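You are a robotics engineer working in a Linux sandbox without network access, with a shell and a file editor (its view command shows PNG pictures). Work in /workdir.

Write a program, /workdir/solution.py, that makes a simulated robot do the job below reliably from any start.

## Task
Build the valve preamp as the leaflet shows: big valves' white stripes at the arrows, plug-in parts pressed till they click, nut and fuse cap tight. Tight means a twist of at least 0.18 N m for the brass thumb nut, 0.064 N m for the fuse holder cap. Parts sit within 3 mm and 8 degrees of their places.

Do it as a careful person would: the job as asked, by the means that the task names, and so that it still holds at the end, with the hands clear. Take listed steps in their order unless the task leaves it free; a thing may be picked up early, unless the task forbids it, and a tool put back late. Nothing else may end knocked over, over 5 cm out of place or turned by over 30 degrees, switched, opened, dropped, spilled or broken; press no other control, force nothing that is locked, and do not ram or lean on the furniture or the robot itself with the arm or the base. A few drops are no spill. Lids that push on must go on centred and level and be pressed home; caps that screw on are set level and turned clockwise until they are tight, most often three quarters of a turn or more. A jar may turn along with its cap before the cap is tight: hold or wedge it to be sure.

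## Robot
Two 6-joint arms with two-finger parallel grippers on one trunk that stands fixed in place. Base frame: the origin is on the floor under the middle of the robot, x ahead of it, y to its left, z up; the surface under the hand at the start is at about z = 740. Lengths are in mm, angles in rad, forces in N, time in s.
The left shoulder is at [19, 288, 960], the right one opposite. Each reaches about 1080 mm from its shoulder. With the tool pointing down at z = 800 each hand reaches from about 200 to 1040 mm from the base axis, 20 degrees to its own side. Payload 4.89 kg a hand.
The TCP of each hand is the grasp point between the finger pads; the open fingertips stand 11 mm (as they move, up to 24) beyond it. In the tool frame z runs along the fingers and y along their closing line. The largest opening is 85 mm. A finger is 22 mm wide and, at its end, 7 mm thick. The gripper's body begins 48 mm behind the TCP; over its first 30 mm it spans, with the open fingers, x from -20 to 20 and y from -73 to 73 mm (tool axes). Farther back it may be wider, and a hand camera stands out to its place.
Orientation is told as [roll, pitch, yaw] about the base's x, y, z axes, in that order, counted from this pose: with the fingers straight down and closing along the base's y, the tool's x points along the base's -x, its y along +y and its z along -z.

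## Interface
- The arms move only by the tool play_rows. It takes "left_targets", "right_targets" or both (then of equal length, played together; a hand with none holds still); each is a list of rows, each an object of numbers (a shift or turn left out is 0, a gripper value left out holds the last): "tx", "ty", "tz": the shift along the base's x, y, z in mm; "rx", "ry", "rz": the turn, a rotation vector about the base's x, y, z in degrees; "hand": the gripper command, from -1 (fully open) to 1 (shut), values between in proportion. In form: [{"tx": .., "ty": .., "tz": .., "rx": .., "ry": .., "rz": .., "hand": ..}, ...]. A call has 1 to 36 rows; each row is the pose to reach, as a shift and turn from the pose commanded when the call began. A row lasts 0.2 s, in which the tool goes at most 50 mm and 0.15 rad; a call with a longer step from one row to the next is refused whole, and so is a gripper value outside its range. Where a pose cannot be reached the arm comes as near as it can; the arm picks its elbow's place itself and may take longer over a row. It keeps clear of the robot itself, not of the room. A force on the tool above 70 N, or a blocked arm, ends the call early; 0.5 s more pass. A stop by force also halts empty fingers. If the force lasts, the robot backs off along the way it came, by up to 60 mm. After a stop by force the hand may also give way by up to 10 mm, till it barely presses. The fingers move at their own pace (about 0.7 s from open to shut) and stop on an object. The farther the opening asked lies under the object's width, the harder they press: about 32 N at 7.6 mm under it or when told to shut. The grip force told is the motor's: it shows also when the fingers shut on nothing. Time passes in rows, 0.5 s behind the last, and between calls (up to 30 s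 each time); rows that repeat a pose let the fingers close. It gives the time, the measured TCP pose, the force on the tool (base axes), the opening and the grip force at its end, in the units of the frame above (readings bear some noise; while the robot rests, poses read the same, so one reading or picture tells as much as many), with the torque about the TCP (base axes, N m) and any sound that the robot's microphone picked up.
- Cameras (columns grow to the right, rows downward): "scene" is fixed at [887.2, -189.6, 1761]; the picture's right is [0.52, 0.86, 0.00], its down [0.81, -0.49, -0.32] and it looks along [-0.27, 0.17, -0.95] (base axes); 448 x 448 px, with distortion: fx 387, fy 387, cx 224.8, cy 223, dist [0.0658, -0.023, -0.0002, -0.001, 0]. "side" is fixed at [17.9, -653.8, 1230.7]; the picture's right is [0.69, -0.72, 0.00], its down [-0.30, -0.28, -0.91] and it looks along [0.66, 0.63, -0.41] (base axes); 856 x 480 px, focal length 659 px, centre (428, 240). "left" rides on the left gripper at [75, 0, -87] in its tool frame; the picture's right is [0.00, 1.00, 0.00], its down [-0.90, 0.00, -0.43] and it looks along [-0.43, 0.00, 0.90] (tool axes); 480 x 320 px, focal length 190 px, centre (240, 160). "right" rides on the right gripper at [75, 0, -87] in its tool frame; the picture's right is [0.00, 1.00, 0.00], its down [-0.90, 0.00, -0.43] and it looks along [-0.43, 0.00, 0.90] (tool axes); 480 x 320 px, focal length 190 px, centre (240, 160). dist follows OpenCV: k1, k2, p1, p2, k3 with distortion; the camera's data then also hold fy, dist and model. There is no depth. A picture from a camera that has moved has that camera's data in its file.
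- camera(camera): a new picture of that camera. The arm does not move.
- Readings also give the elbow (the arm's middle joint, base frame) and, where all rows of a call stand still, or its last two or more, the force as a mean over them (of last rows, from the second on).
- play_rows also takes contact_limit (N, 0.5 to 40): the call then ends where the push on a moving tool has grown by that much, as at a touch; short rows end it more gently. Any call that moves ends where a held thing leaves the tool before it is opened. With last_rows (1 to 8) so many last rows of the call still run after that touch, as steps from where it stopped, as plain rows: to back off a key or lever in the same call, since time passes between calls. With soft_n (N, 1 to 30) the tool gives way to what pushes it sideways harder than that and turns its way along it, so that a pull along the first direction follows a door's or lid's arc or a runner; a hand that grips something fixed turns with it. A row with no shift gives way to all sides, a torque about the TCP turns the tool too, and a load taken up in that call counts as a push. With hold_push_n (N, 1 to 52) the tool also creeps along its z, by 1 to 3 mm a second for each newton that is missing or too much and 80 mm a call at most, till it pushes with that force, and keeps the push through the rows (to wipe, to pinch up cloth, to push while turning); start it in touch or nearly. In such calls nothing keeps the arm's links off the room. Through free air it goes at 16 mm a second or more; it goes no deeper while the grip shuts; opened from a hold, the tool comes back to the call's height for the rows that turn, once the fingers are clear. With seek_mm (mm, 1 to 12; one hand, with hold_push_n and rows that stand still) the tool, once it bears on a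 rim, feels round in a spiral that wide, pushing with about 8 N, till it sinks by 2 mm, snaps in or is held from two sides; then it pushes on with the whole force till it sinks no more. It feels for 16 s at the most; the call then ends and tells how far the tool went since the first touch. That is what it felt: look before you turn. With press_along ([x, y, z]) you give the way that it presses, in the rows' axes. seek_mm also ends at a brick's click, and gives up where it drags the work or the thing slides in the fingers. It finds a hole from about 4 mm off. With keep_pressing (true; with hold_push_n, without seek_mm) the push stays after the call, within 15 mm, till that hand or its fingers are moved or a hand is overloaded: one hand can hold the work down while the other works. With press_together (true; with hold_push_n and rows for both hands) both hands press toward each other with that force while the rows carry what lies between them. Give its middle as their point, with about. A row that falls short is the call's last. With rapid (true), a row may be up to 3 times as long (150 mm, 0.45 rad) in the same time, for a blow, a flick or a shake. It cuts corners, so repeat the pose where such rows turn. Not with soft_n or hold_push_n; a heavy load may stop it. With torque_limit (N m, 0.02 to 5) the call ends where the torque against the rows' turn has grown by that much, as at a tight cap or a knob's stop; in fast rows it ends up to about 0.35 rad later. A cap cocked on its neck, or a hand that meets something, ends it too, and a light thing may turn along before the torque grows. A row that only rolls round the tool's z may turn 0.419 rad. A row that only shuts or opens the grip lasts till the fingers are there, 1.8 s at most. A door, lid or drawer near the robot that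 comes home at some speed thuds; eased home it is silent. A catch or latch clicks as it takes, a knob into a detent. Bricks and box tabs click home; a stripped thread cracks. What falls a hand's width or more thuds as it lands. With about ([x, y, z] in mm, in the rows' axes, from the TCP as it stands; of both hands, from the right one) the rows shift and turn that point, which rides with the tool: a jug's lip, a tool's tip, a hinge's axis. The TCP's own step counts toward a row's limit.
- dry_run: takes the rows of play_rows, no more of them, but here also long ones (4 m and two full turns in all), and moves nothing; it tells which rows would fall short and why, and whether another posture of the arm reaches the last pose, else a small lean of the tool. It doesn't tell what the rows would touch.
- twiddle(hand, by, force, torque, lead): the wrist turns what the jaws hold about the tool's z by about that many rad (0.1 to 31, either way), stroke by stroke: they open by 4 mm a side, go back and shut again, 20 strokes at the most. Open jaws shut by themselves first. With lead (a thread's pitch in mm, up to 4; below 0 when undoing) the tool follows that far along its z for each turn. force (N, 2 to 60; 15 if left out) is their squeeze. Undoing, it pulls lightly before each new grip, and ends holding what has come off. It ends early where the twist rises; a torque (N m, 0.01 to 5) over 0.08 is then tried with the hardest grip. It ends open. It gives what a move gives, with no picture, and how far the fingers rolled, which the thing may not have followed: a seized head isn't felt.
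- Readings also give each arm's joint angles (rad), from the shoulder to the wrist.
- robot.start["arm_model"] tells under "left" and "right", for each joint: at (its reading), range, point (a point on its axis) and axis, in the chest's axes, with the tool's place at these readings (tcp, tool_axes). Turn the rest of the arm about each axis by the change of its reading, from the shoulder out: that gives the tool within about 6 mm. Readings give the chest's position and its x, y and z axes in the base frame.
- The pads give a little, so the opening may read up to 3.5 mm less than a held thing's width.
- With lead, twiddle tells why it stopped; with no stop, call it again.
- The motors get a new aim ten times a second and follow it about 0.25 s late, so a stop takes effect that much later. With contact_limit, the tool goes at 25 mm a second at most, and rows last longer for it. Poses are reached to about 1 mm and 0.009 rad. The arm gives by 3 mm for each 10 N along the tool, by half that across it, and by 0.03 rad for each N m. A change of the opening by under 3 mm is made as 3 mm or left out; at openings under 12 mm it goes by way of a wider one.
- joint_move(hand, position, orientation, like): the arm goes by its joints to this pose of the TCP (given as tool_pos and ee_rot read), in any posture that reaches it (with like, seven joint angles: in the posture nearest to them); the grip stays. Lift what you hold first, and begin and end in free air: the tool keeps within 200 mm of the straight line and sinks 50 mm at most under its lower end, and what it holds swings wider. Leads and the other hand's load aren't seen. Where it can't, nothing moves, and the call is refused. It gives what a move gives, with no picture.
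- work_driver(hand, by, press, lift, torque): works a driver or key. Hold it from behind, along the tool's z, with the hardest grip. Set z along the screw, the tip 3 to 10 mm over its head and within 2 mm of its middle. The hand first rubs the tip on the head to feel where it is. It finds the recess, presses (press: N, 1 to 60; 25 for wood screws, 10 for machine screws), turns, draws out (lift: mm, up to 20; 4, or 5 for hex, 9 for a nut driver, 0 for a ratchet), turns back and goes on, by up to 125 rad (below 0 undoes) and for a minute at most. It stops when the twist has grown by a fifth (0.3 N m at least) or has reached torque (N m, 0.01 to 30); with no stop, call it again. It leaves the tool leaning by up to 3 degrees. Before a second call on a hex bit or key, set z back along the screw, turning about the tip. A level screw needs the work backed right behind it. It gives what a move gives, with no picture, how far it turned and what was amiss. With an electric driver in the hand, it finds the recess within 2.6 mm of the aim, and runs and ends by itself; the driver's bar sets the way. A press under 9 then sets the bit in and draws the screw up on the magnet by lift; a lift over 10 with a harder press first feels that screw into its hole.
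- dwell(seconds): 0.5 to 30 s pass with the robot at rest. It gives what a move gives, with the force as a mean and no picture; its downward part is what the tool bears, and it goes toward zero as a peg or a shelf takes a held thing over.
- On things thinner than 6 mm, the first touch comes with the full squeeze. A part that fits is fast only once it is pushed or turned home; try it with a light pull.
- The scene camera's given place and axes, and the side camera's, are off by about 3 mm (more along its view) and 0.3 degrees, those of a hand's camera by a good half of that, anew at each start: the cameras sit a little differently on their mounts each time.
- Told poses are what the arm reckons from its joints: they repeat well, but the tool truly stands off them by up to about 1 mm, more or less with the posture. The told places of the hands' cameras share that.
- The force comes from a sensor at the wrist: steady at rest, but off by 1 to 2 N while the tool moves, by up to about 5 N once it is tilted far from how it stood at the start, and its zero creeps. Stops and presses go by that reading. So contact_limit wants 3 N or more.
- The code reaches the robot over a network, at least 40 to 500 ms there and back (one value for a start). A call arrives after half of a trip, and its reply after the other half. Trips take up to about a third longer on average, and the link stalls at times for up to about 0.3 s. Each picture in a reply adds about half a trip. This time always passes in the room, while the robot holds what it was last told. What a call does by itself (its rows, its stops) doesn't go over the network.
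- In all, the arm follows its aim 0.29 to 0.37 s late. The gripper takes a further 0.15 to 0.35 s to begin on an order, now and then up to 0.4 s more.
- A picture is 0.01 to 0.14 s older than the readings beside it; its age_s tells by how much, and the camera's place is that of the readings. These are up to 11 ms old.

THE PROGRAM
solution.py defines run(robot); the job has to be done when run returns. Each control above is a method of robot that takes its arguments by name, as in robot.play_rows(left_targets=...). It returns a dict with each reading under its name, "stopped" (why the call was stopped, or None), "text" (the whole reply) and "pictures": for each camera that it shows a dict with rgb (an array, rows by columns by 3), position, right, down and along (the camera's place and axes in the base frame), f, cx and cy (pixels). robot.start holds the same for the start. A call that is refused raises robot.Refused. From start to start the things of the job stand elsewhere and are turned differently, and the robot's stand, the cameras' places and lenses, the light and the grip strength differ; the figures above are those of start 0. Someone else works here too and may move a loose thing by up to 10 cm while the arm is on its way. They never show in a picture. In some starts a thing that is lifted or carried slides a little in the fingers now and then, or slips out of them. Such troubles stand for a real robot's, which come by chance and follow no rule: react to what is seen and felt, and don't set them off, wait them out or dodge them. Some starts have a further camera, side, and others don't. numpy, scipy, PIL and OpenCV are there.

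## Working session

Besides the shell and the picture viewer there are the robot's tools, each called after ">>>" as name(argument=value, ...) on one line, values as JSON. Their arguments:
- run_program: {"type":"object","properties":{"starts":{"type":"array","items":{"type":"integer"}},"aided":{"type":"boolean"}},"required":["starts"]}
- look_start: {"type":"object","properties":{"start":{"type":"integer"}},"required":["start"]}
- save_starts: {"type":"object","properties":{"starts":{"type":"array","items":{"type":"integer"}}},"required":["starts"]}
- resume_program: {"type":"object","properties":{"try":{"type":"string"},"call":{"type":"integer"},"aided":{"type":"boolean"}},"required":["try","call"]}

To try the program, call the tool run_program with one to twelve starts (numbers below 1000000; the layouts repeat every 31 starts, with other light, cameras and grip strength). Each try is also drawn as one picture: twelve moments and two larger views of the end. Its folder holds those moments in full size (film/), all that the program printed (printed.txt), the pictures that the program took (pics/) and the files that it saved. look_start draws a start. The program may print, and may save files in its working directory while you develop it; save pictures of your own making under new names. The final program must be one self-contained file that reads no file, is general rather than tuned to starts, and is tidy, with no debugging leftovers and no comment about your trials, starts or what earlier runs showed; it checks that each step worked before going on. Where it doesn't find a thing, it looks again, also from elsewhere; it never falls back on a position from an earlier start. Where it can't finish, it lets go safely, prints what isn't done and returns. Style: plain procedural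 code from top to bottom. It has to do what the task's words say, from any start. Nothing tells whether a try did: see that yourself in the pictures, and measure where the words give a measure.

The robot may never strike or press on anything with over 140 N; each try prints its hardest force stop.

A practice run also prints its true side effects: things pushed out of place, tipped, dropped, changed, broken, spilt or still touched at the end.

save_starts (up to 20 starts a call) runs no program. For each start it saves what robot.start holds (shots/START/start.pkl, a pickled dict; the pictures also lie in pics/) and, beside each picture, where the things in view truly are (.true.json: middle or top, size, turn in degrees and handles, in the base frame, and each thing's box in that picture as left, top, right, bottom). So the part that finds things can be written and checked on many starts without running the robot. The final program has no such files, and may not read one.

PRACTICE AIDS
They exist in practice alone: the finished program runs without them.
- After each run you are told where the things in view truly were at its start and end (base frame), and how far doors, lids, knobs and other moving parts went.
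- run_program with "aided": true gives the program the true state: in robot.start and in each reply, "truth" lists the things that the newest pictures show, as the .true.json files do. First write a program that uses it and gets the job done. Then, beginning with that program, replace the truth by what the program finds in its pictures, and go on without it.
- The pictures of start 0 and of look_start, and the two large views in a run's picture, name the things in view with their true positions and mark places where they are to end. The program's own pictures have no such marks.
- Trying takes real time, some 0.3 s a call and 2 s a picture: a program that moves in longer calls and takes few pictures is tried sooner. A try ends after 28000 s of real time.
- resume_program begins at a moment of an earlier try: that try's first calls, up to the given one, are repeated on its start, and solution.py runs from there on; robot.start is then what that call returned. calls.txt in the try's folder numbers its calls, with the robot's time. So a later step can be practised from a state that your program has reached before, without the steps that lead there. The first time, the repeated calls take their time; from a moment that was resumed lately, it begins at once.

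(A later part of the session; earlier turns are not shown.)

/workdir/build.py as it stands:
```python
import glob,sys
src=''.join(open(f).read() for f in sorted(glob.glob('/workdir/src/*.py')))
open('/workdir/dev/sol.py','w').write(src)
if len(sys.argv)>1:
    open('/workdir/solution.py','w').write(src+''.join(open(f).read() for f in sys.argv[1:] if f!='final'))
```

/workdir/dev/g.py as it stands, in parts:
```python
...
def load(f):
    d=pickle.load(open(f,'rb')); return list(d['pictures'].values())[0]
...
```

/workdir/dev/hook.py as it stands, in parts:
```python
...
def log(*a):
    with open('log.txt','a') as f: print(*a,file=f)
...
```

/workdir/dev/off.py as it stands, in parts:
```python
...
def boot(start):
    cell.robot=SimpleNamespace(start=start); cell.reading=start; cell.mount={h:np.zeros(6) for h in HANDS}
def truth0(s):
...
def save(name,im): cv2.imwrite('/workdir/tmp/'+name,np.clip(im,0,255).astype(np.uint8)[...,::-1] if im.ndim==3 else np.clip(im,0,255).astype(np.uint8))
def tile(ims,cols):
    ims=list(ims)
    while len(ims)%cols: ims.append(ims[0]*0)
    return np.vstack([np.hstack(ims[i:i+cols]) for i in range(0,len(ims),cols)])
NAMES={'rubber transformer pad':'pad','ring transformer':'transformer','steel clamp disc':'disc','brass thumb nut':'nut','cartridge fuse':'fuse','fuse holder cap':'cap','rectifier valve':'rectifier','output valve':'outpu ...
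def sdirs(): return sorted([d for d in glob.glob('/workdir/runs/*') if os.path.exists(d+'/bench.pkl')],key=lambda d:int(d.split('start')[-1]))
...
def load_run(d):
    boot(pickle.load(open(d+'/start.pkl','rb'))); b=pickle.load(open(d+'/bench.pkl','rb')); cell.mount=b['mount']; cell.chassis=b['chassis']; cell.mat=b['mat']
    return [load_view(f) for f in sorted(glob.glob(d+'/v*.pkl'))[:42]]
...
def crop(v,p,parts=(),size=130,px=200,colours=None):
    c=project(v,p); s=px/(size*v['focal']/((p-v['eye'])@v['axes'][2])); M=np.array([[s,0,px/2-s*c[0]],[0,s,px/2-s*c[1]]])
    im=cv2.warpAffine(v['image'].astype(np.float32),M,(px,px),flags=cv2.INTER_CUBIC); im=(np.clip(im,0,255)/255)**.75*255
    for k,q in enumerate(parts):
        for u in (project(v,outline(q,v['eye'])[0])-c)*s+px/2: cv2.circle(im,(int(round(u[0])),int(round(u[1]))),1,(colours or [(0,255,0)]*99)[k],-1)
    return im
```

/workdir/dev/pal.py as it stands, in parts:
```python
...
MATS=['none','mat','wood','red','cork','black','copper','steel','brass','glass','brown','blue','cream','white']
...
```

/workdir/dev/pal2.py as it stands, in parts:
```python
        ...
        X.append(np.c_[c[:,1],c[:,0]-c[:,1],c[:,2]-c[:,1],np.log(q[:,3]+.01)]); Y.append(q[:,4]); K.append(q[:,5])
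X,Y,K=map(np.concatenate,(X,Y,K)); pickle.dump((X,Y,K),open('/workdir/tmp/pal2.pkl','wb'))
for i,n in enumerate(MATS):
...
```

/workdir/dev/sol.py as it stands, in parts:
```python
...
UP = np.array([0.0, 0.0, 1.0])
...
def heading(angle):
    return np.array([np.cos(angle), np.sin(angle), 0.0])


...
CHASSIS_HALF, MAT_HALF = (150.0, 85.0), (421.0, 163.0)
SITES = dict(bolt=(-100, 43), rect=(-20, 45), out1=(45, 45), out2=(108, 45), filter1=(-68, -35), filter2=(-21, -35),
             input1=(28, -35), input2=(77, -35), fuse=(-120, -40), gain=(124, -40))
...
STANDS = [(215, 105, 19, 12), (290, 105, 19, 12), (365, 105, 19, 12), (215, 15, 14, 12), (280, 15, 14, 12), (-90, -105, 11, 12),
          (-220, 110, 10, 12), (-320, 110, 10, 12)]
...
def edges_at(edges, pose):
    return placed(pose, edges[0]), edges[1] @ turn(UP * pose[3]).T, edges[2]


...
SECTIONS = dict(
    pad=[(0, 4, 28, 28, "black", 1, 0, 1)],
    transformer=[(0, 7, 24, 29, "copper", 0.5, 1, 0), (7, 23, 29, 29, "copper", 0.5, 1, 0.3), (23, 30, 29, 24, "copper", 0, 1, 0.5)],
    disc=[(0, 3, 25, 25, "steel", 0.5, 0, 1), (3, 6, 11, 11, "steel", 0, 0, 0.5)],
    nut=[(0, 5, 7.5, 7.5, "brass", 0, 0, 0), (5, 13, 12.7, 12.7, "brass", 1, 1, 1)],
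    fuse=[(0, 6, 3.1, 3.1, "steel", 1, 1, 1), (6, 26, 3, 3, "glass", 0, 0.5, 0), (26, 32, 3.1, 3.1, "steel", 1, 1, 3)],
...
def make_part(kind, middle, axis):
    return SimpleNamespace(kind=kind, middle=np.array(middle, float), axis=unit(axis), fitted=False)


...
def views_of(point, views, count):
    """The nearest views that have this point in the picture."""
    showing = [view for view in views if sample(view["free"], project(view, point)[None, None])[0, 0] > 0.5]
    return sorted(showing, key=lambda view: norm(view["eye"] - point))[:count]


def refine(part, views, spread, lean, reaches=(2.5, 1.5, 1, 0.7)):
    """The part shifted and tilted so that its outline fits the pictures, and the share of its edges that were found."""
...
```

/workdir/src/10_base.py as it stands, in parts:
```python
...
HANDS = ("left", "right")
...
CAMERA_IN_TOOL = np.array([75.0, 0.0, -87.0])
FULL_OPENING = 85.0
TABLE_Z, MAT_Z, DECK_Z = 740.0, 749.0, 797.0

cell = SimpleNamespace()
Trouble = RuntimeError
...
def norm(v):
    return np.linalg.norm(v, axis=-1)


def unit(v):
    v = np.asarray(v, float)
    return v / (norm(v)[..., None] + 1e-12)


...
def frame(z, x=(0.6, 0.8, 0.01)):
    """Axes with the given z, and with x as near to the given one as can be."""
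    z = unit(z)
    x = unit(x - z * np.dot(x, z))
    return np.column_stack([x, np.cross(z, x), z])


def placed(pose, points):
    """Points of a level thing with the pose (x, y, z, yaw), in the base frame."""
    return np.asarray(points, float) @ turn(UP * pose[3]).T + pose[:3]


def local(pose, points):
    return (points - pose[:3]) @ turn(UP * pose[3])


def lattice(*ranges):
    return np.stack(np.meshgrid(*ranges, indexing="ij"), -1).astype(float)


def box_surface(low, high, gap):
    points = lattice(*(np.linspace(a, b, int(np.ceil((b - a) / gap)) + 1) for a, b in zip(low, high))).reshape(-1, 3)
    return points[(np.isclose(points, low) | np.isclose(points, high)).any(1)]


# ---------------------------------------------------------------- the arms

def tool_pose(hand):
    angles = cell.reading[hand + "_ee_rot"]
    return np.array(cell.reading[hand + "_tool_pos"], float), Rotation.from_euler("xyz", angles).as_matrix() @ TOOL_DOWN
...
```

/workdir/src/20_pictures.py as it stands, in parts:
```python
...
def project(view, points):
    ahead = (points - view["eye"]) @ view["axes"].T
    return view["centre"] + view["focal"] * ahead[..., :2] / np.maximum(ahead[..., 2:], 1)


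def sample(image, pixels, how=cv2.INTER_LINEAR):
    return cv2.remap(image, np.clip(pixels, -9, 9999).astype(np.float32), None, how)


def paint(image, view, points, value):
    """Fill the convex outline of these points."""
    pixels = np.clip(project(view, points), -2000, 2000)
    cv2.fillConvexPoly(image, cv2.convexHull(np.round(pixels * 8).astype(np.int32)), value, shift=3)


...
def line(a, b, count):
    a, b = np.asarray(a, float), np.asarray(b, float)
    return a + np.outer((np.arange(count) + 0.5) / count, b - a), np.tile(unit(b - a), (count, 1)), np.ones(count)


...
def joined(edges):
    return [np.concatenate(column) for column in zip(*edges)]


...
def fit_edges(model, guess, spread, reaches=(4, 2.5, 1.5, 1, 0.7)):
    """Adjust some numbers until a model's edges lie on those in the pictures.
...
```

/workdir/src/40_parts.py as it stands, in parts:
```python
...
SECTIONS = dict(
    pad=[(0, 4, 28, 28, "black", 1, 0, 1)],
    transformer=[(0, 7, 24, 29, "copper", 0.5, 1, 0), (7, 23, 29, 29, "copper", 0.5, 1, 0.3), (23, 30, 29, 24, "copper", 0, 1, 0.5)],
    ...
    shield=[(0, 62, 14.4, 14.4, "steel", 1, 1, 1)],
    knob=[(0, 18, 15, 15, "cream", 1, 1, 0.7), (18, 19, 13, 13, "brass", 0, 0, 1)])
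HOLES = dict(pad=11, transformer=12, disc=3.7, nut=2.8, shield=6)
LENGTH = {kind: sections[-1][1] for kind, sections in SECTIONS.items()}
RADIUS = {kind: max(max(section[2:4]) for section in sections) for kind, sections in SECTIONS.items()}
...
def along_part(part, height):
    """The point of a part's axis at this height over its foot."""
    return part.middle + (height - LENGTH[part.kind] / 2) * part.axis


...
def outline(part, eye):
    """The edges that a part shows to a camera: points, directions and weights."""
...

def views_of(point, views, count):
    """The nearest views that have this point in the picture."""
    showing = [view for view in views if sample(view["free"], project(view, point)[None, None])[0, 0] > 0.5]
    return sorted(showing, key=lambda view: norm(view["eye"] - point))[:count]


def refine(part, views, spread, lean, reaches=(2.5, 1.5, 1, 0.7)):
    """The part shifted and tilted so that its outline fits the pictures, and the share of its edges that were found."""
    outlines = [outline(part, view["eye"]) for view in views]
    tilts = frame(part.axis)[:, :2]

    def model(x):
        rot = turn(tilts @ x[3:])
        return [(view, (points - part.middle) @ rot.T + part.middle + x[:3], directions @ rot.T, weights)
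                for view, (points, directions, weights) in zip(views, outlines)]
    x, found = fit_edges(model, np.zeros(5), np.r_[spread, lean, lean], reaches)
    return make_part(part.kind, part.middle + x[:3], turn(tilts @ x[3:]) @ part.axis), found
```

View /workdir/tmp/z.png

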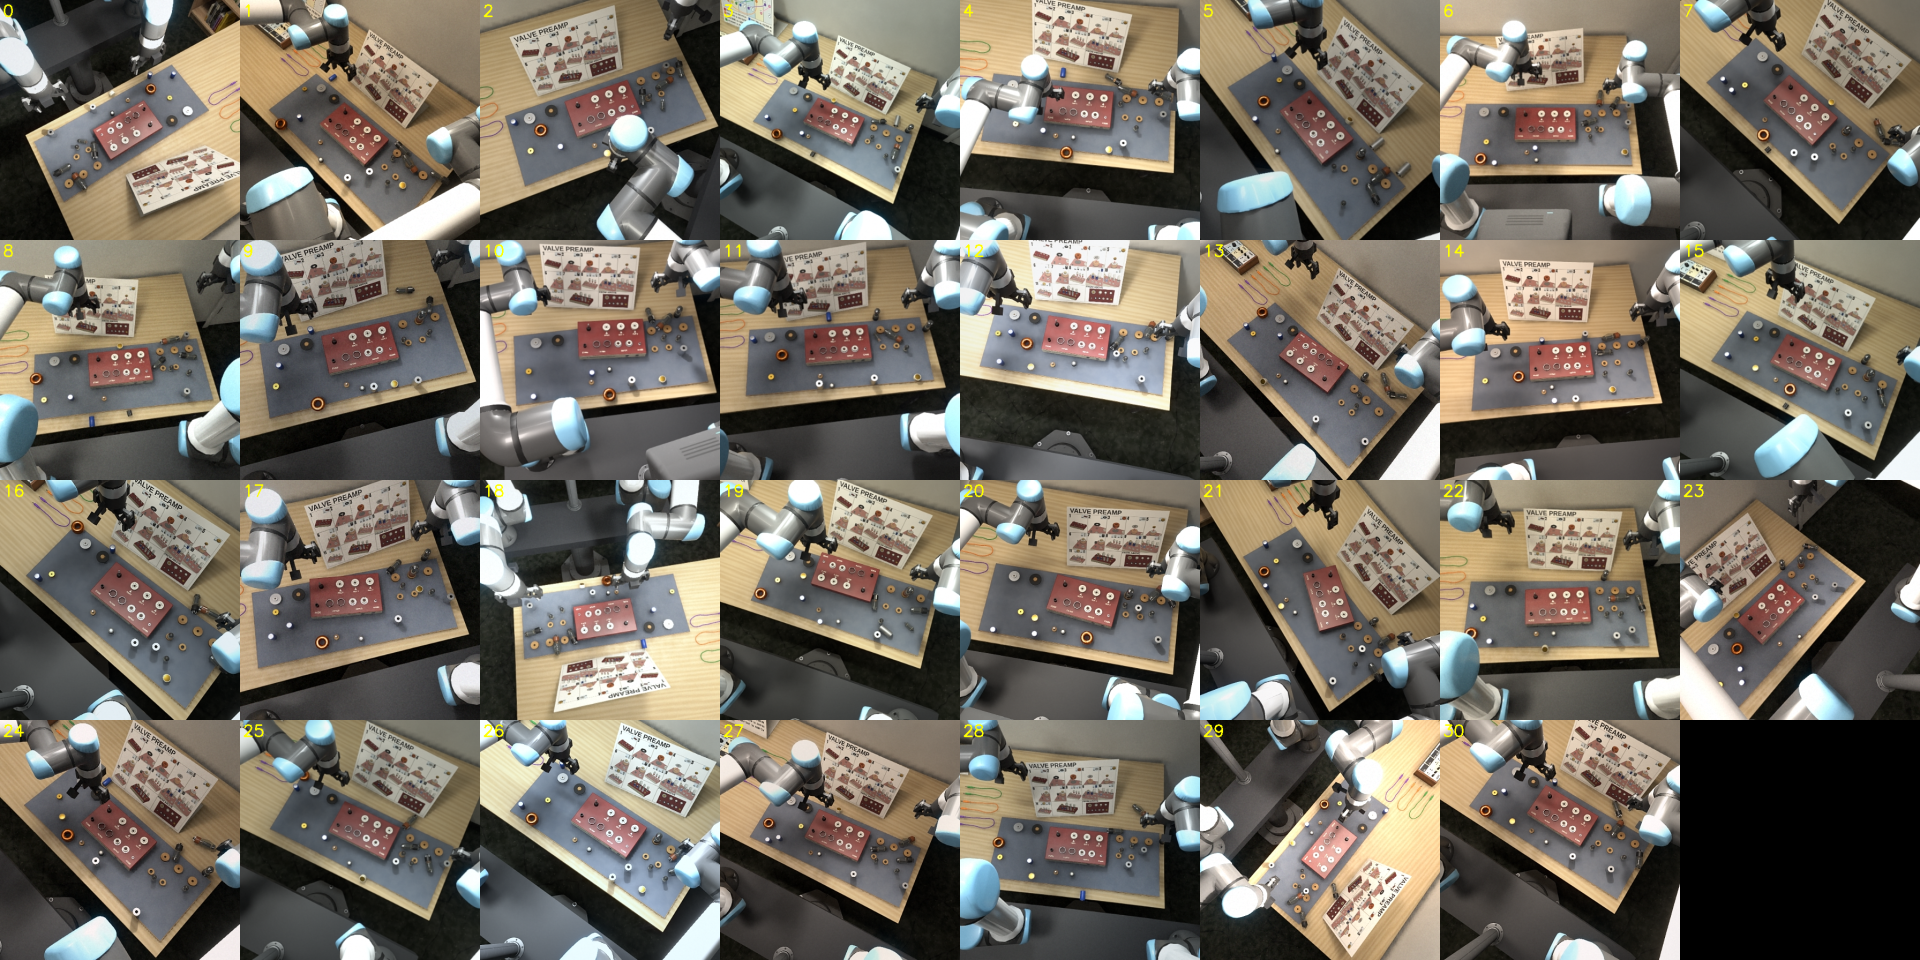

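```bash
cd /workdir/dev; cat > t8.py <<'E'
from off import *
from pal import MATS
np.set_printoptions(precision=3,suppress=True,linewidth=170)
X,Y,K=pickle.load(open('/workdir/tmp/pal2.pkl','rb'))
for i,n in enumerate(MATS):
    if (Y==i).any(): p=np.percentile(X[Y==i],[20,50,80],axis=0); print(n,p[1],(p[2]-p[0])/1.9)
for kind,j in (('pad',0),('cap',0),('output',1),('shield',0),('disc',0),('rectifier',0)):
    s=(K==list(SECTIONS).index(kind)*8+j+8)&(Y==MATS.index(SECTIONS[kind][j][4])); p=np.percentile(X[s],[20,50,80],axis=0); print(kind,p[1],(p[2]-p[0])/1.9)
# knob crops, start 62
V=load_run(sdirs()[0]); v=V[6]; 
def ground(v,px,z):
    d=np.r_[(np.array(px)-v['centre'])/v['focal'],1]@v['axes']; return v['eye']+d*(z-v['eye'][2])/d[2]
c=ground(v,(193,73),756); R=[refine(make_part('knob',c,heading(a)*.95+UP*t),views_of(c,V,8),[3,3,3],.2,(4,3,2,1)) for a in np.arange(0,6.28,.4) for t in (-.3,0,.3)]
p,f=max(R,key=lambda r:r[1]); print(p,f)
ims=[]
for w in views_of(c,V,6): ims+=[crop(w,p.middle,[],60,240),crop(w,p.middle,[p],60,240)]
st=pickle.load(open('/workdir/runs/010_start65/start.pkl','rb')); V=load_run('/workdir/runs/010_start65'); c=np.array([639,107,758.]); p,f=refine(make_part('knob',c,UP),views_of(c,V,8),[30,30,1],.01,(6,4,3,2,1)); print(p,f)
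for w in views_of(c,V,6): ims+=[crop(w,p.middle,[],60,240),crop(w,p.middle,[p],60,240)]
save('z.png',tile(ims,8))
E
python3 t8.py
```

```text
mat [ 0.    -0.001  0.005 -3.978] [0.17  0.009 0.009 0.337]
wood [ 0.34   0.164 -0.312 -3.614] [0.198 0.018 0.027 0.393]
red [-0.382  0.612 -0.114 -3.802] [0.219 0.165 0.018 0.598]
cork [ 0.016  0.272 -0.425 -2.139] [0.337 0.032 0.059 0.585]
black [-0.653  0.053 -0.075 -2.558] [0.281 0.017 0.021 0.786]
copper [-0.672  0.597 -0.723 -2.053] [0.401 0.107 0.213 0.693]
steel [ 0.099  0.045 -0.07  -2.985] [0.374 0.032 0.054 0.807]
brass [ 0.211  0.231 -0.765 -2.129] [0.512 0.087 0.224 0.467]
glass [-0.444  0.052 -0.105 -2.358] [0.246 0.044 0.055 0.531]
brown [-0.589  0.484 -0.387 -2.532] [0.272 0.073 0.091 0.506]
blue [-0.775 -0.194  0.439 -2.536] [0.312 0.12  0.138 0.633]
pad [-0.585  0.051 -0.075 -3.073] [0.081 0.011 0.013 0.791]
cap [-0.938  0.04  -0.052 -2.013] [0.399 0.043 0.062 0.439]
output [-0.979  0.061 -0.08  -2.303] [0.319 0.026 0.035 0.562]
shield [-0.087  0.031 -0.042 -3.101] [0.273 0.039 0.056 0.715]
disc [ 0.312  0.052 -0.085 -3.158] [0.302 0.011 0.021 0.842]
rectifier [-0.584  0.057 -0.071 -1.501] [0.457 0.042 0.038 0.444]
namespace(kind='knob', middle=array([443.526,  27.792, 754.833]), axis=array([-0.986, -0.116,  0.118]), fitted=False) 0.4288509385303918
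namespace(kind='knob', middle=array([638.706, 106.735, 758.164]), axis=array([-0.005, -0.003,  1.   ]), fitted=False) 0.48783781639522783
```

View /workdir/tmp/z.png

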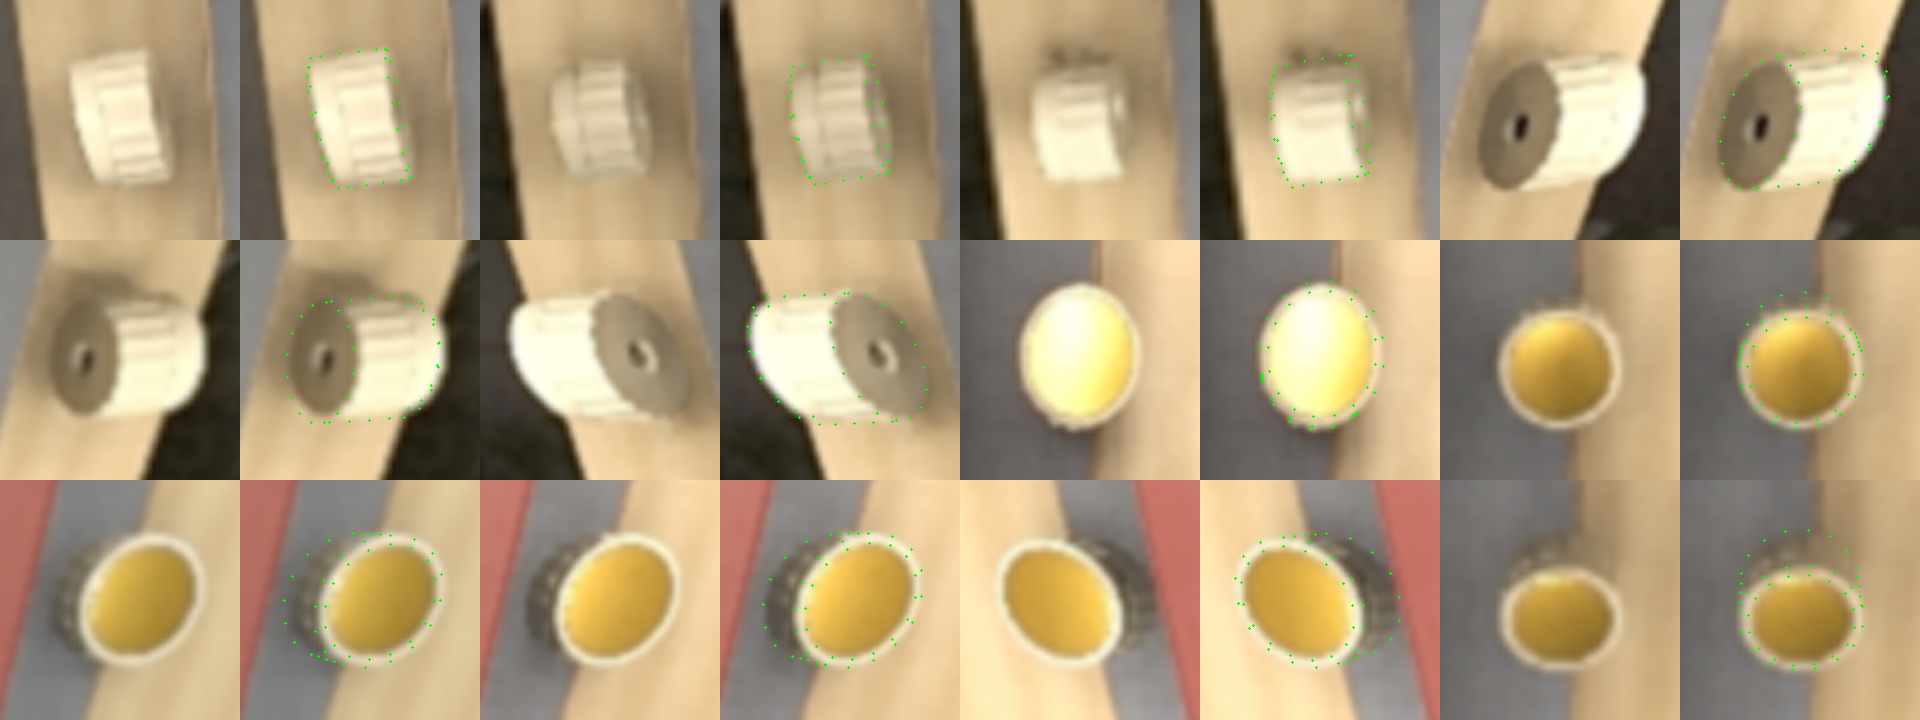

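```bash
cd /workdir; python3 - <<'E'
s=open('src/40_parts.py').read()
s=s.replace('''knob=[(0, 18, 15, 15, "cream", 1, 1, 0.7), (18, 19, 13, 13, "brass", 0, 0, 1)])''','''knob=[(0, 18, 14.5, 14.5, "cream", 1, 1, 0.7), (18, 18.5, 12.3, 12.3, "brass", 0, 0, 1)])''')
s=s.replace('pad=[(0, 4, 28, 28, "black"','pad=[(0, 4, 28, 28, "rubber"')
s=s.replace('''    outlines = [outline(part, view["eye"]) for view in views]
''','''    outlines = [outline(part, view["eye"]) for view in views]
    outlines = [(*edges[:2], edges[2] * ~behind_chassis(view["eye"], edges[0])) for view, edges in zip(views, outlines)]
''')
s=s.replace('''def views_of(''','''def behind_chassis(eye, points):
    share = (DECK_Z - eye[2]) / np.minimum(points[..., 2:] - eye[2], -1)
    crossing = np.abs(local(cell.chassis, eye + share * (points - eye)))
    return (points[..., 2] < DECK_Z - 2) & (crossing[..., 0] < CHASSIS_HALF[0] + 1) & (crossing[..., 1] < CHASSIS_HALF[1] + 1)


def rings_of(part, margin=0.0):
    """Points on the rims of a part's sections; their convex hull wraps the part."""
    across = RING @ frame(part.axis).T
    return np.concatenate([along_part(part, height) + (radius + margin) * across for h0, h1, r0, r1, *_ in SECTIONS[part.kind]
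                           for height, radius in ((h0 - margin, r0), (h1 + margin, r1))])


def views_of(''')
s=s.replace('''HOLES = ''','''COUNTS = dict(transformer=1, capacitor=2, pad=1, rectifier=1, disc=1, output=2, nut=1, shield=2, knob=1, cap=1, small=2, fuse=1)
HOLES = ''')
open('src/40_parts.py','w').write(s)
s=open('src/10_base.py').read()
s=s.replace('''FULL_OPENING = 85.0''','''RING = np.array([[np.cos(a), np.sin(a), 0] for a in np.arange(12) * np.pi / 6])
FULL_OPENING = 85.0''')
s=s.replace('''

# ---------------------------------------------------------------- the arms
''','''

def search(score, guess, spread, rounds=8, count=80):
    """The numbers near a guess that score best, and that score. score takes many sets of numbers at once."""
    best, spread = np.array(guess, float), np.array(spread, float)
    for _ in range(rounds):
        trials = best + np.vstack([0 * spread, spread * cell.dice.normal(size=(count, len(best)))])
        leaders = trials[np.argsort(-score(trials))[:count // 8]]
        best, spread = (leaders[0] + leaders.mean(0)) / 2, 0.4 * spread + 0.6 * leaders.std(0)
    return best, score(best[None])[0]


# ---------------------------------------------------------------- the arms
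''')
s=s.replace("cell = SimpleNamespace()","cell = SimpleNamespace(dice=np.random.default_rng(1))")
open('src/10_base.py','w').write(s)
E
cat > src/50_finding.py <<'E'


# ---------------------------------------------------------------- telling parts from what lies behind them

# Brightness, redness and blueness, all as logarithms against the mat, and roughness: their means, then their spreads.
PALETTE = dict(
    mat=((0, 0, 0, -3.9), (0.25, 0.014, 0.016, 0.45)),
    wood=((0.3, 0.165, -0.31, -3.6), (0.25, 0.02, 0.03, 0.45)),
    red=((-0.5, 0.55, -0.12, -3.3), (0.4, 0.2, 0.03, 0.7)),
    cork=((-0.05, 0.27, -0.42, -2.2), (0.35, 0.035, 0.06, 0.6)),
    rubber=((-0.58, 0.05, -0.075, -3.1), (0.12, 0.015, 0.018, 0.8)),
    black=((-1.0, 0.055, -0.07, -2.3), (0.33, 0.035, 0.045, 0.55)),
    copper=((-0.6, 0.6, -0.72, -2.0), (0.45, 0.11, 0.2, 0.7)),
    steel=((0.1, 0.04, -0.06, -2.9), (0.38, 0.03, 0.045, 0.75)),
    brass=((0.25, 0.22, -0.75, -2.3), (0.45, 0.08, 0.22, 0.6)),
    glass=((-0.45, 0.05, -0.1, -2.3), (0.25, 0.04, 0.055, 0.5)),
    brown=((-0.6, 0.48, -0.39, -2.5), (0.28, 0.07, 0.09, 0.5)),
    blue=((-0.78, -0.19, 0.44, -2.5), (0.3, 0.12, 0.14, 0.6)),
    cream=((0.35, 0.1, -0.2, -2.5), (0.4, 0.025, 0.05, 0.65)))
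BACKDROPS = ("mat", "wood", "red", "cork")
MATERIALS = [name for name in PALETTE if name not in BACKDROPS]
TABLE = np.array([[-450, -208, -9], [443, -208, -9], [443, 460, -9], [-450, 460, -9]], float)
LEAFLET_HALF, LEAFLET_HEIGHT, LEAFLET_LEAN = 210.0, 297.0, 0.49
FITTINGS = dict(bolt=(9.7, 54), rect=(16.5, 12), out1=(16.5, 12), out2=(16.5, 12), filter1=(15.7, 12), filter2=(15.7, 12),
                input1=(15.8, 9), input2=(15.8, 9), fuse=(7, 20), gain=(6, 14))


def post(pose, u, v, radius, height):
    return placed(pose, np.concatenate([RING * radius + [u, v, h] for h in (0, height)]))


def leaflet_points(across, up):
    """Points of the leaflet's sheet in its own axes, which start under the middle of its lower edge."""
    return np.stack(np.broadcast_arrays(across, np.sin(LEAFLET_LEAN) * up, np.cos(LEAFLET_LEAN) * up), -1)


def measure_grey(views):
    """Each hand camera's colour for the mat, against which it judges all other colours."""
    spots = placed(cell.mat, lattice(np.linspace(-330, 330, 40), np.linspace(-140, 140, 20), [0]).reshape(1, -1, 3))
    for hand in HANDS:
        colours = [sample(view["image"], pixels)[(sample(view["free"], pixels) > 0.9) & ~behind_chassis(view["eye"], spots)]
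                   for view in views if view["hand"] == hand for pixels in [project(view, spots)]]
        cell.grey[hand] = np.median(np.concatenate(colours), 0).astype(np.float32)


def halved(image):
    return cv2.resize(image, None, fx=0.5, fy=0.5, interpolation=cv2.INTER_AREA)


def likeness(view):
    """How well each pixel of the halved picture goes with each colour of the palette."""
    red, green, blue = np.log((halved(view["image"]) / cell.grey[view["hand"]] * 100 + 12) / 112).transpose(2, 0, 1)
    rough = np.log(np.sqrt(halved(cv2.GaussianBlur(view["edges"][..., 2], (0, 0), 1.5))) + 0.01)
    traits = green, red - green, blue - green, rough
    return {name: (1 + sum(((trait - m) / s) ** 2 for trait, m, s in zip(traits, means, spreads)) / 5) ** -4.5
            / float(np.prod(spreads)) for name, (means, spreads) in PALETTE.items()}


def silhouettes(view, shapes):
    image = np.zeros(view["free"].shape, np.float32)
    for points in shapes:
        paint(image, view, points, 1)
    return halved(image)


def find_leaflet(views):
    """The leaflet stands behind the mat: wood shows before and beside its sheet, and none within it."""
    views = views_of(placed(cell.mat, [0, 260, 0]), views, 14)
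    woods = [like["wood"] / sum(like.values()) - 0.5 for like in map(likeness, views)]
    across, up = np.linspace(-1, 1, 24), np.linspace(10, 100, 6)
    points, signs = [], []
    for inset in (-24, -12, -4, 4, 12, 24):
        points += [leaflet_points(across * LEAFLET_HALF, inset)] + [leaflet_points(s * (LEAFLET_HALF - inset), up) for s in (-1, 1)]
        signs += [-np.sign(inset)] * (len(across) + 2 * len(up))
    points = np.concatenate(points)

    def pose_of(numbers):
        return np.r_[placed(cell.mat, [numbers[0], numbers[1], TABLE_Z - MAT_Z]), cell.mat[3] + numbers[2]]

    def score(trials):
        spots = np.array([placed(pose_of(numbers), points) for numbers in trials])
        return sum(sample(wood * halved(view["free"]), project(view, spots) / 2 - 0.25) @ signs for view, wood in zip(views, woods))
    cell.leaflet = pose_of(search(score, (0, 260, 0), (60, 50, 0.2), 14, 400)[0])


def weigh_colours(view):
    """Note how much each pixel speaks for each material rather than for the backdrop, and where the backdrop is known."""
    like = likeness(view)
    chassis = placed(cell.chassis, box_surface((-153, -88, -48), (153, 88, 0), 400))
    stands = [post(cell.mat, u, v, radius + 3, height + 1) for u, v, radius, height in STANDS]
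    backdrop = like["mat"] + like["wood"] + like["red"] * silhouettes(view, [chassis]) + like["cork"] * silhouettes(view, stands)
    rest = sum(like[name] for name in MATERIALS) + like["cork"]
    view["signs"] = np.vstack([(like[name] - backdrop) / (like[name] + backdrop + 0.25 * (rest - like[name]) + 0.02)
                               for name in MATERIALS])
    table = placed(cell.mat, box_surface(TABLE[0], TABLE[2], 40))
    sheet = leaflet_points(*lattice(np.linspace(-1, 1, 9) * (LEAFLET_HALF + 6), np.linspace(-4, LEAFLET_HEIGHT, 9)).reshape(-1, 2).T)
    clutter = [placed(cell.leaflet, np.r_[sheet, sheet * [0.6, 0.9, 0]])]
    clutter += [post(cell.chassis, *SITES[site], radius + 1, height + 1) for site, (radius, height) in FITTINGS.items()]
    view["known"] = halved(view["free"]) * silhouettes(view, [table]) * (1 - silhouettes(view, clutter))


def ground_height(points):
    """Height of the table, the mat or the chassis under these points."""
    on_mat = (np.abs(local(cell.mat, points))[..., :2] < MAT_HALF).all(-1)
    on_deck = (np.abs(local(cell.chassis, points))[..., :2] < CHASSIS_HALF).all(-1)
    return np.where(on_deck, DECK_Z, np.where(on_mat, MAT_Z, TABLE_Z))


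def skin(kind):
    """Patches of a part's surface about its middle: points, normals scaled by the areas, and materials."""
    patches, sections, hole = [], SECTIONS[kind], HOLES.get(kind, 0)
    for i, (h0, h1, r0, r1, material, *_) in enumerate(sections):
        count = int(np.ceil((h1 - h0) / 12))
        for k in range(count):
            share, ring = (k + 0.5) / count, RING[k % 2::2]
            radius = r0 + (r1 - r0) * share
            patches.append((ring * radius + UP * (h0 + (h1 - h0) * share), (ring * (h1 - h0) + UP * (r0 - r1)) * radius / count, material))
        below, above = sections[i - 1][3] if i else 0, sections[i + 1][2] if i + 1 < len(sections) else 0
        for height, outer, inner, way in ((h0, r0, max(below, hole), -1), (h1, r1, max(above, hole), 1)):
            if outer > inner + 1:
                for ring, share in ((RING[::2], 0.35), (RING[1::2], 0.8)):
                    patches.append((ring * (inner + (outer - inner) * share) + UP * height,
                                    np.tile(UP * way * (outer ** 2 - inner ** 2) / 4, (6, 1)), material))
    points, normals = joined([patch[:2] for patch in patches])
    return points - UP * LENGTH[kind] / 2, normals, np.repeat([MATERIALS.index(patch[2]) for patch in patches], 6)


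def colour_score(kind, middles, axes, views):
    """For each pose of a part: how well the pictures show its materials where it would be seen, from -1 to 1."""
    points, normals, materials = skin(kind)
    sideways = unit(np.cross(axes, (0.6, 0.8, 0.01)))
    rots = np.stack([sideways, np.cross(axes, sideways), axes], 1)
    points, normals = (middles[:, None] + points @ rots).astype(np.float32), (normals @ rots).astype(np.float32)
    total, seen, whole = np.zeros((3, len(middles)))
    for view in views:
        near = (sample(view["free"], project(view, middles)[None])[0] > 0) & (norm(middles - view["eye"]) < 400)
        if near.any():
            sight = view["eye"].astype(np.float32) - points[near]
            area = np.maximum(np.einsum("ijk,ijk->ij", sight, normals[near]), 0) / norm(view["eye"] - middles[near])[:, None] ** 3
            pixels = project(view, points[near]) / 2 - 0.25
            weights = area * sample(view["known"], pixels) * ~behind_chassis(view["eye"], points[near])
            pixels[..., 1] += materials * len(view["known"])
            total[near] += (weights * sample(view["signs"], pixels)).sum(1)
            seen[near] += weights.sum(1)
            whole[near] += area.sum(1)
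    ends = [middles + (h - LENGTH[kind] / 2) * axes - UP * (r * norm(axes[:, :2]))[:, None]
            for h0, h1, r0, r1, *_ in SECTIONS[kind] for h, r in ((h0, r0), (h1, r1))]
    gap = np.min([end[:, 2] - ground_height(end) for end in ends], 0)
    return total / (0.7 * seen + 0.3 * whole + 0.01 * LENGTH[kind] * RADIUS[kind] / 200 ** 2) \
        - 0.03 * np.maximum(-gap - 1.5, 0) - 0.01 * np.maximum(gap - 13, 0)


def likely_poses(kind, views, spots):
    """The few best of the poses in which a part could stand or lie at these spots of the ground."""
    length, radius = LENGTH[kind], RADIUS[kind]
    ways = [(UP, length / 2)] + [(UP, length / 2 + 12)] * (kind in ("pad", "disc")) + [(-UP, length / 2)] * (length < 2 * radius)
    if kind not in ("pad", "disc"):
        ways += [(heading(a), radius + 1) for a in np.arange(0, 2 * np.pi, np.pi / (10 if length > 50 else 6))]
    materials = {MATERIALS.index(section[4]) for section in SECTIONS[kind]}
    middles, axes = [], []
    for height in {way[1] for way in ways}:
        total, seen = np.zeros((2, len(spots)))
        for view in views:
            pixels = project(view, spots + UP * height)[None] / 2 - 0.25
            weights = sample(view["known"], pixels)[0] / norm(spots - view["eye"]) ** 2 * ~behind_chassis(view["eye"], spots + UP * height)
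            total += weights * np.max([sample(view["signs"], pixels + [0, m * len(view["known"])])[0] for m in materials], 0)
            seen += weights
        best = spots[np.argsort(-total / (seen + 300 ** -2))[:350]] + UP * height
        for axis in (axis for axis, at in ways if at == height):
            middles.append(best)
            axes.append(np.tile(axis, (len(best), 1)))
    middles, axes = np.concatenate(middles), np.concatenate(axes)
    scores, poses = colour_score(kind, middles, axes, views), []
    while len(poses) < 5 and scores.max() > 0:
        i = scores.argmax()
        poses.append(make_part(kind, middles[i], axes[i]))
        scores[(norm(middles - middles[i]) < 0.4 * max(length, 2 * radius)) & (axes @ axes[i] > 0.7)] = -1
    return poses


def settle(part, views, shift=3.0, lean=0.15):
    """The part moved to where the pictures' colours and edges put it; its score tells how sure that is."""
    views = views_of(part.middle, views, 10)
    if not views:
        return SimpleNamespace(**dict(vars(part), score=0))
    tilts = frame(part.axis)[:, :2].T
    numbers, _ = search(lambda x: colour_score(part.kind, part.middle + x[:, :3], unit(part.axis + x[:, 3:] @ tilts), views),
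                        np.zeros(5), [shift] * 3 + [lean] * 2, 5, 48)
    rough = make_part(part.kind, part.middle + numbers[:3], part.axis + numbers[3:] @ tilts)
    fits = [refine(rough, views, [3] * 3, 0.15)]
    if rough.axis[2] > 0.93:
        fits.append(refine(make_part(part.kind, rough.middle, UP), views, [3] * 3, 0.002))
    for fit, found in fits:
        fit.colour, fit.found = colour_score(part.kind, fit.middle[None], fit.axis[None], views)[0], found
        fit.score = fit.colour + 2 * found + 0.05 * (fit.axis[2] > 0.999)
    return max((fit for fit, _ in fits), key=lambda fit: fit.score)


def set_aside(part, views):
    """Keep a part's pixels from speaking for any other part."""
    for view in views:
        view["known"] *= 1 - silhouettes(view, [rings_of(part, 1.5)])


def find_parts(views, known, near=None):
    """Search these views for all parts that are not among the known ones, everywhere or within reach of a point."""
    spots = placed(cell.mat, lattice(np.arange(TABLE[0, 0], TABLE[2, 0], 5), np.arange(TABLE[0, 1], 340, 5), [0]).reshape(-1, 3))
    spots = spots if near is None else spots[norm(spots - near) < 200]
    spots[:, 2] = ground_height(spots)
    for view in views:
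        weigh_colours(view)
    parts = list(known)
    for part in parts:
        set_aside(part, views)
    for kind, count in COUNTS.items():
        for _ in range(count - sum(part.kind == kind for part in parts)):
            guesses = [make_part(kind, placed(cell.mat, [*STANDS[5][:2], 16]), UP)] * (kind == "fuse") + likely_poses(kind, views, spots)
            best = max((settle(guess, views) for guess in guesses), key=lambda part: part.score, default=None)
            if best and best.score > 0.5:
                parts.append(best)
                set_aside(best, views)
    return parts
E
python3 - <<'E'
s=open('/workdir/src/20_pictures.py').read()
s=s.replace('''    """Fill the convex outline of these points."""
    pixels = np.clip(project(view, points), -2000, 2000)
    cv2.fillConvexPoly(image, cv2.convexHull(np.round(pixels * 8).astype(np.int32)), value, shift=3)''','''    """Fill the convex outline of those of these points that lie before the camera."""
    pixels = np.clip(project(view, points[(points - view["eye"]) @ view["axes"][2] > 5]), -9000, 9000)
    if len(pixels):
        cv2.fillConvexPoly(image, cv2.convexHull(np.round(pixels * 8).astype(np.int32)), value, shift=3)''')
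open('/workdir/src/20_pictures.py','w').write(s)
s=open('/workdir/dev/off.py').read()
s=s.replace("cell.mount={h:np.zeros(6) for h in HANDS}","cell.mount={h:np.zeros(6) for h in HANDS}; cell.grey={}")
open('/workdir/dev/off.py','w').write(s)
E
cd dev; cat > t9.py <<'E'
from off import *
np.set_printoptions(precision=3,suppress=True,linewidth=170)
ims=[]
for d in sdirs():
    V=load_run(d); measure_grey(V); t=time.time(); find_leaflet(V); L=cell.leaflet
    W=views_of(L[:3],V,14)
    def model(x):
        sol.LEAFLET_LEAN=x[5]; a=lambda u,h: leaflet_points(u*x[4],h)
        E=joined([line(a(-1,0),a(1,0),40),line(a(-1,0),a(-1,150),15),line(a(1,0),a(1,150),15)])
        return [(v,*edges_at(E,x[:4])) for v in W]
    x,f=fit_edges(model,np.r_[L,210,.49],[5,5,5,.05,5,.1],(6,4,2,1)); sol.LEAFLET_LEAN=.49
    print(d[-2:],local(cell.mat,L[:3]).round(),np.degrees(L[3]-cell.mat[3]).round(),x-np.r_[L,0,0],f.round(2),round(time.time()-t,1))
    if d[-2:] in('62','66'):
        for v in (W[0],W[5],V[9],V[20]):
            weigh_colours(v); S=v['signs'].reshape(-1,160,240)*v['known']
            ims+=[halved(v['image'])]+[np.dstack([np.clip(-s,0,1)*90,np.clip(s,0,1)*255,(1-v['known'])*120]) for s in S[[0,1,3,4,5,6,8]]]
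save('z.png',tile(ims,8))
E
python3 t9.py
```

```text
62 [-81. 254.  -9.] -12.0 [ -0.132  -4.298   4.056   0.002 205.817   0.524] 0.73 1.8
63 [-50. 249.  -9.] -3.0 [  0.033   0.037   5.166   0.002 210.995   0.521] 0.84 1.5
64 [-49. 200.  -9.] -1.0 [ -0.152  -0.397   5.887   0.005 210.036   0.525] 0.79 1.2
65 [ 37. 238.  -9.] -5.0 [ -0.337   0.115   5.896   0.004 209.765   0.527] 0.83 1.4
66 [-44. 255.  -9.] -6.0 [ -1.358  -4.71    5.639   0.003 206.543   0.519] 0.78 1.4
67 [-18. 228.  -9.] 3.0 [ -0.858  -0.046   6.892   0.003 209.573   0.531] 0.75 1.4
68 [ -8. 267.  -9.] 7.0 [ -0.462  -2.033   6.217   0.004 210.466   0.526] 0.79 1.4
69 [ 11. 258.  -9.] 1.0 [  0.067  -4.938   4.903   0.004 206.12    0.537] 0.77 1.4
70 [-112.  245.   -9.] -10.0 [ -0.683   1.11    5.767   0.002 210.286   0.527] 0.77 1.4
71 [-19. 250.  -9.] 6.0 [ -1.547   4.586   6.526   0.001 205.659   0.529] 0.82 1.5
72 [-56. 265.  -9.] -10.0 [ -1.376  -3.77    6.096   0.001 206.212   0.538] 0.76 1.8
75 [ 18. 255.  -9.] 0.0 [ -1.421  -4.787   6.92    0.007 205.95    0.552] 0.65 1.6
77 [-53. 205.  -9.] -4.0 [ -0.298   2.25    5.624  -0.004 209.746   0.521] 0.71 1.4
80 [ 33. 215.  -9.] 1.0 [  1.513  -3.58    3.967   0.005 205.068   0.511] 0.7 1.6
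81 [ 30. 247.  -9.] -6.0 [ -0.038  -4.218   3.525   0.004 206.343   0.519] 0.67 1.4
85 [ 15. 231.  -9.] -1.0 [  0.937   1.749   4.187   0.002 209.919   0.492] 0.66 1.3
```

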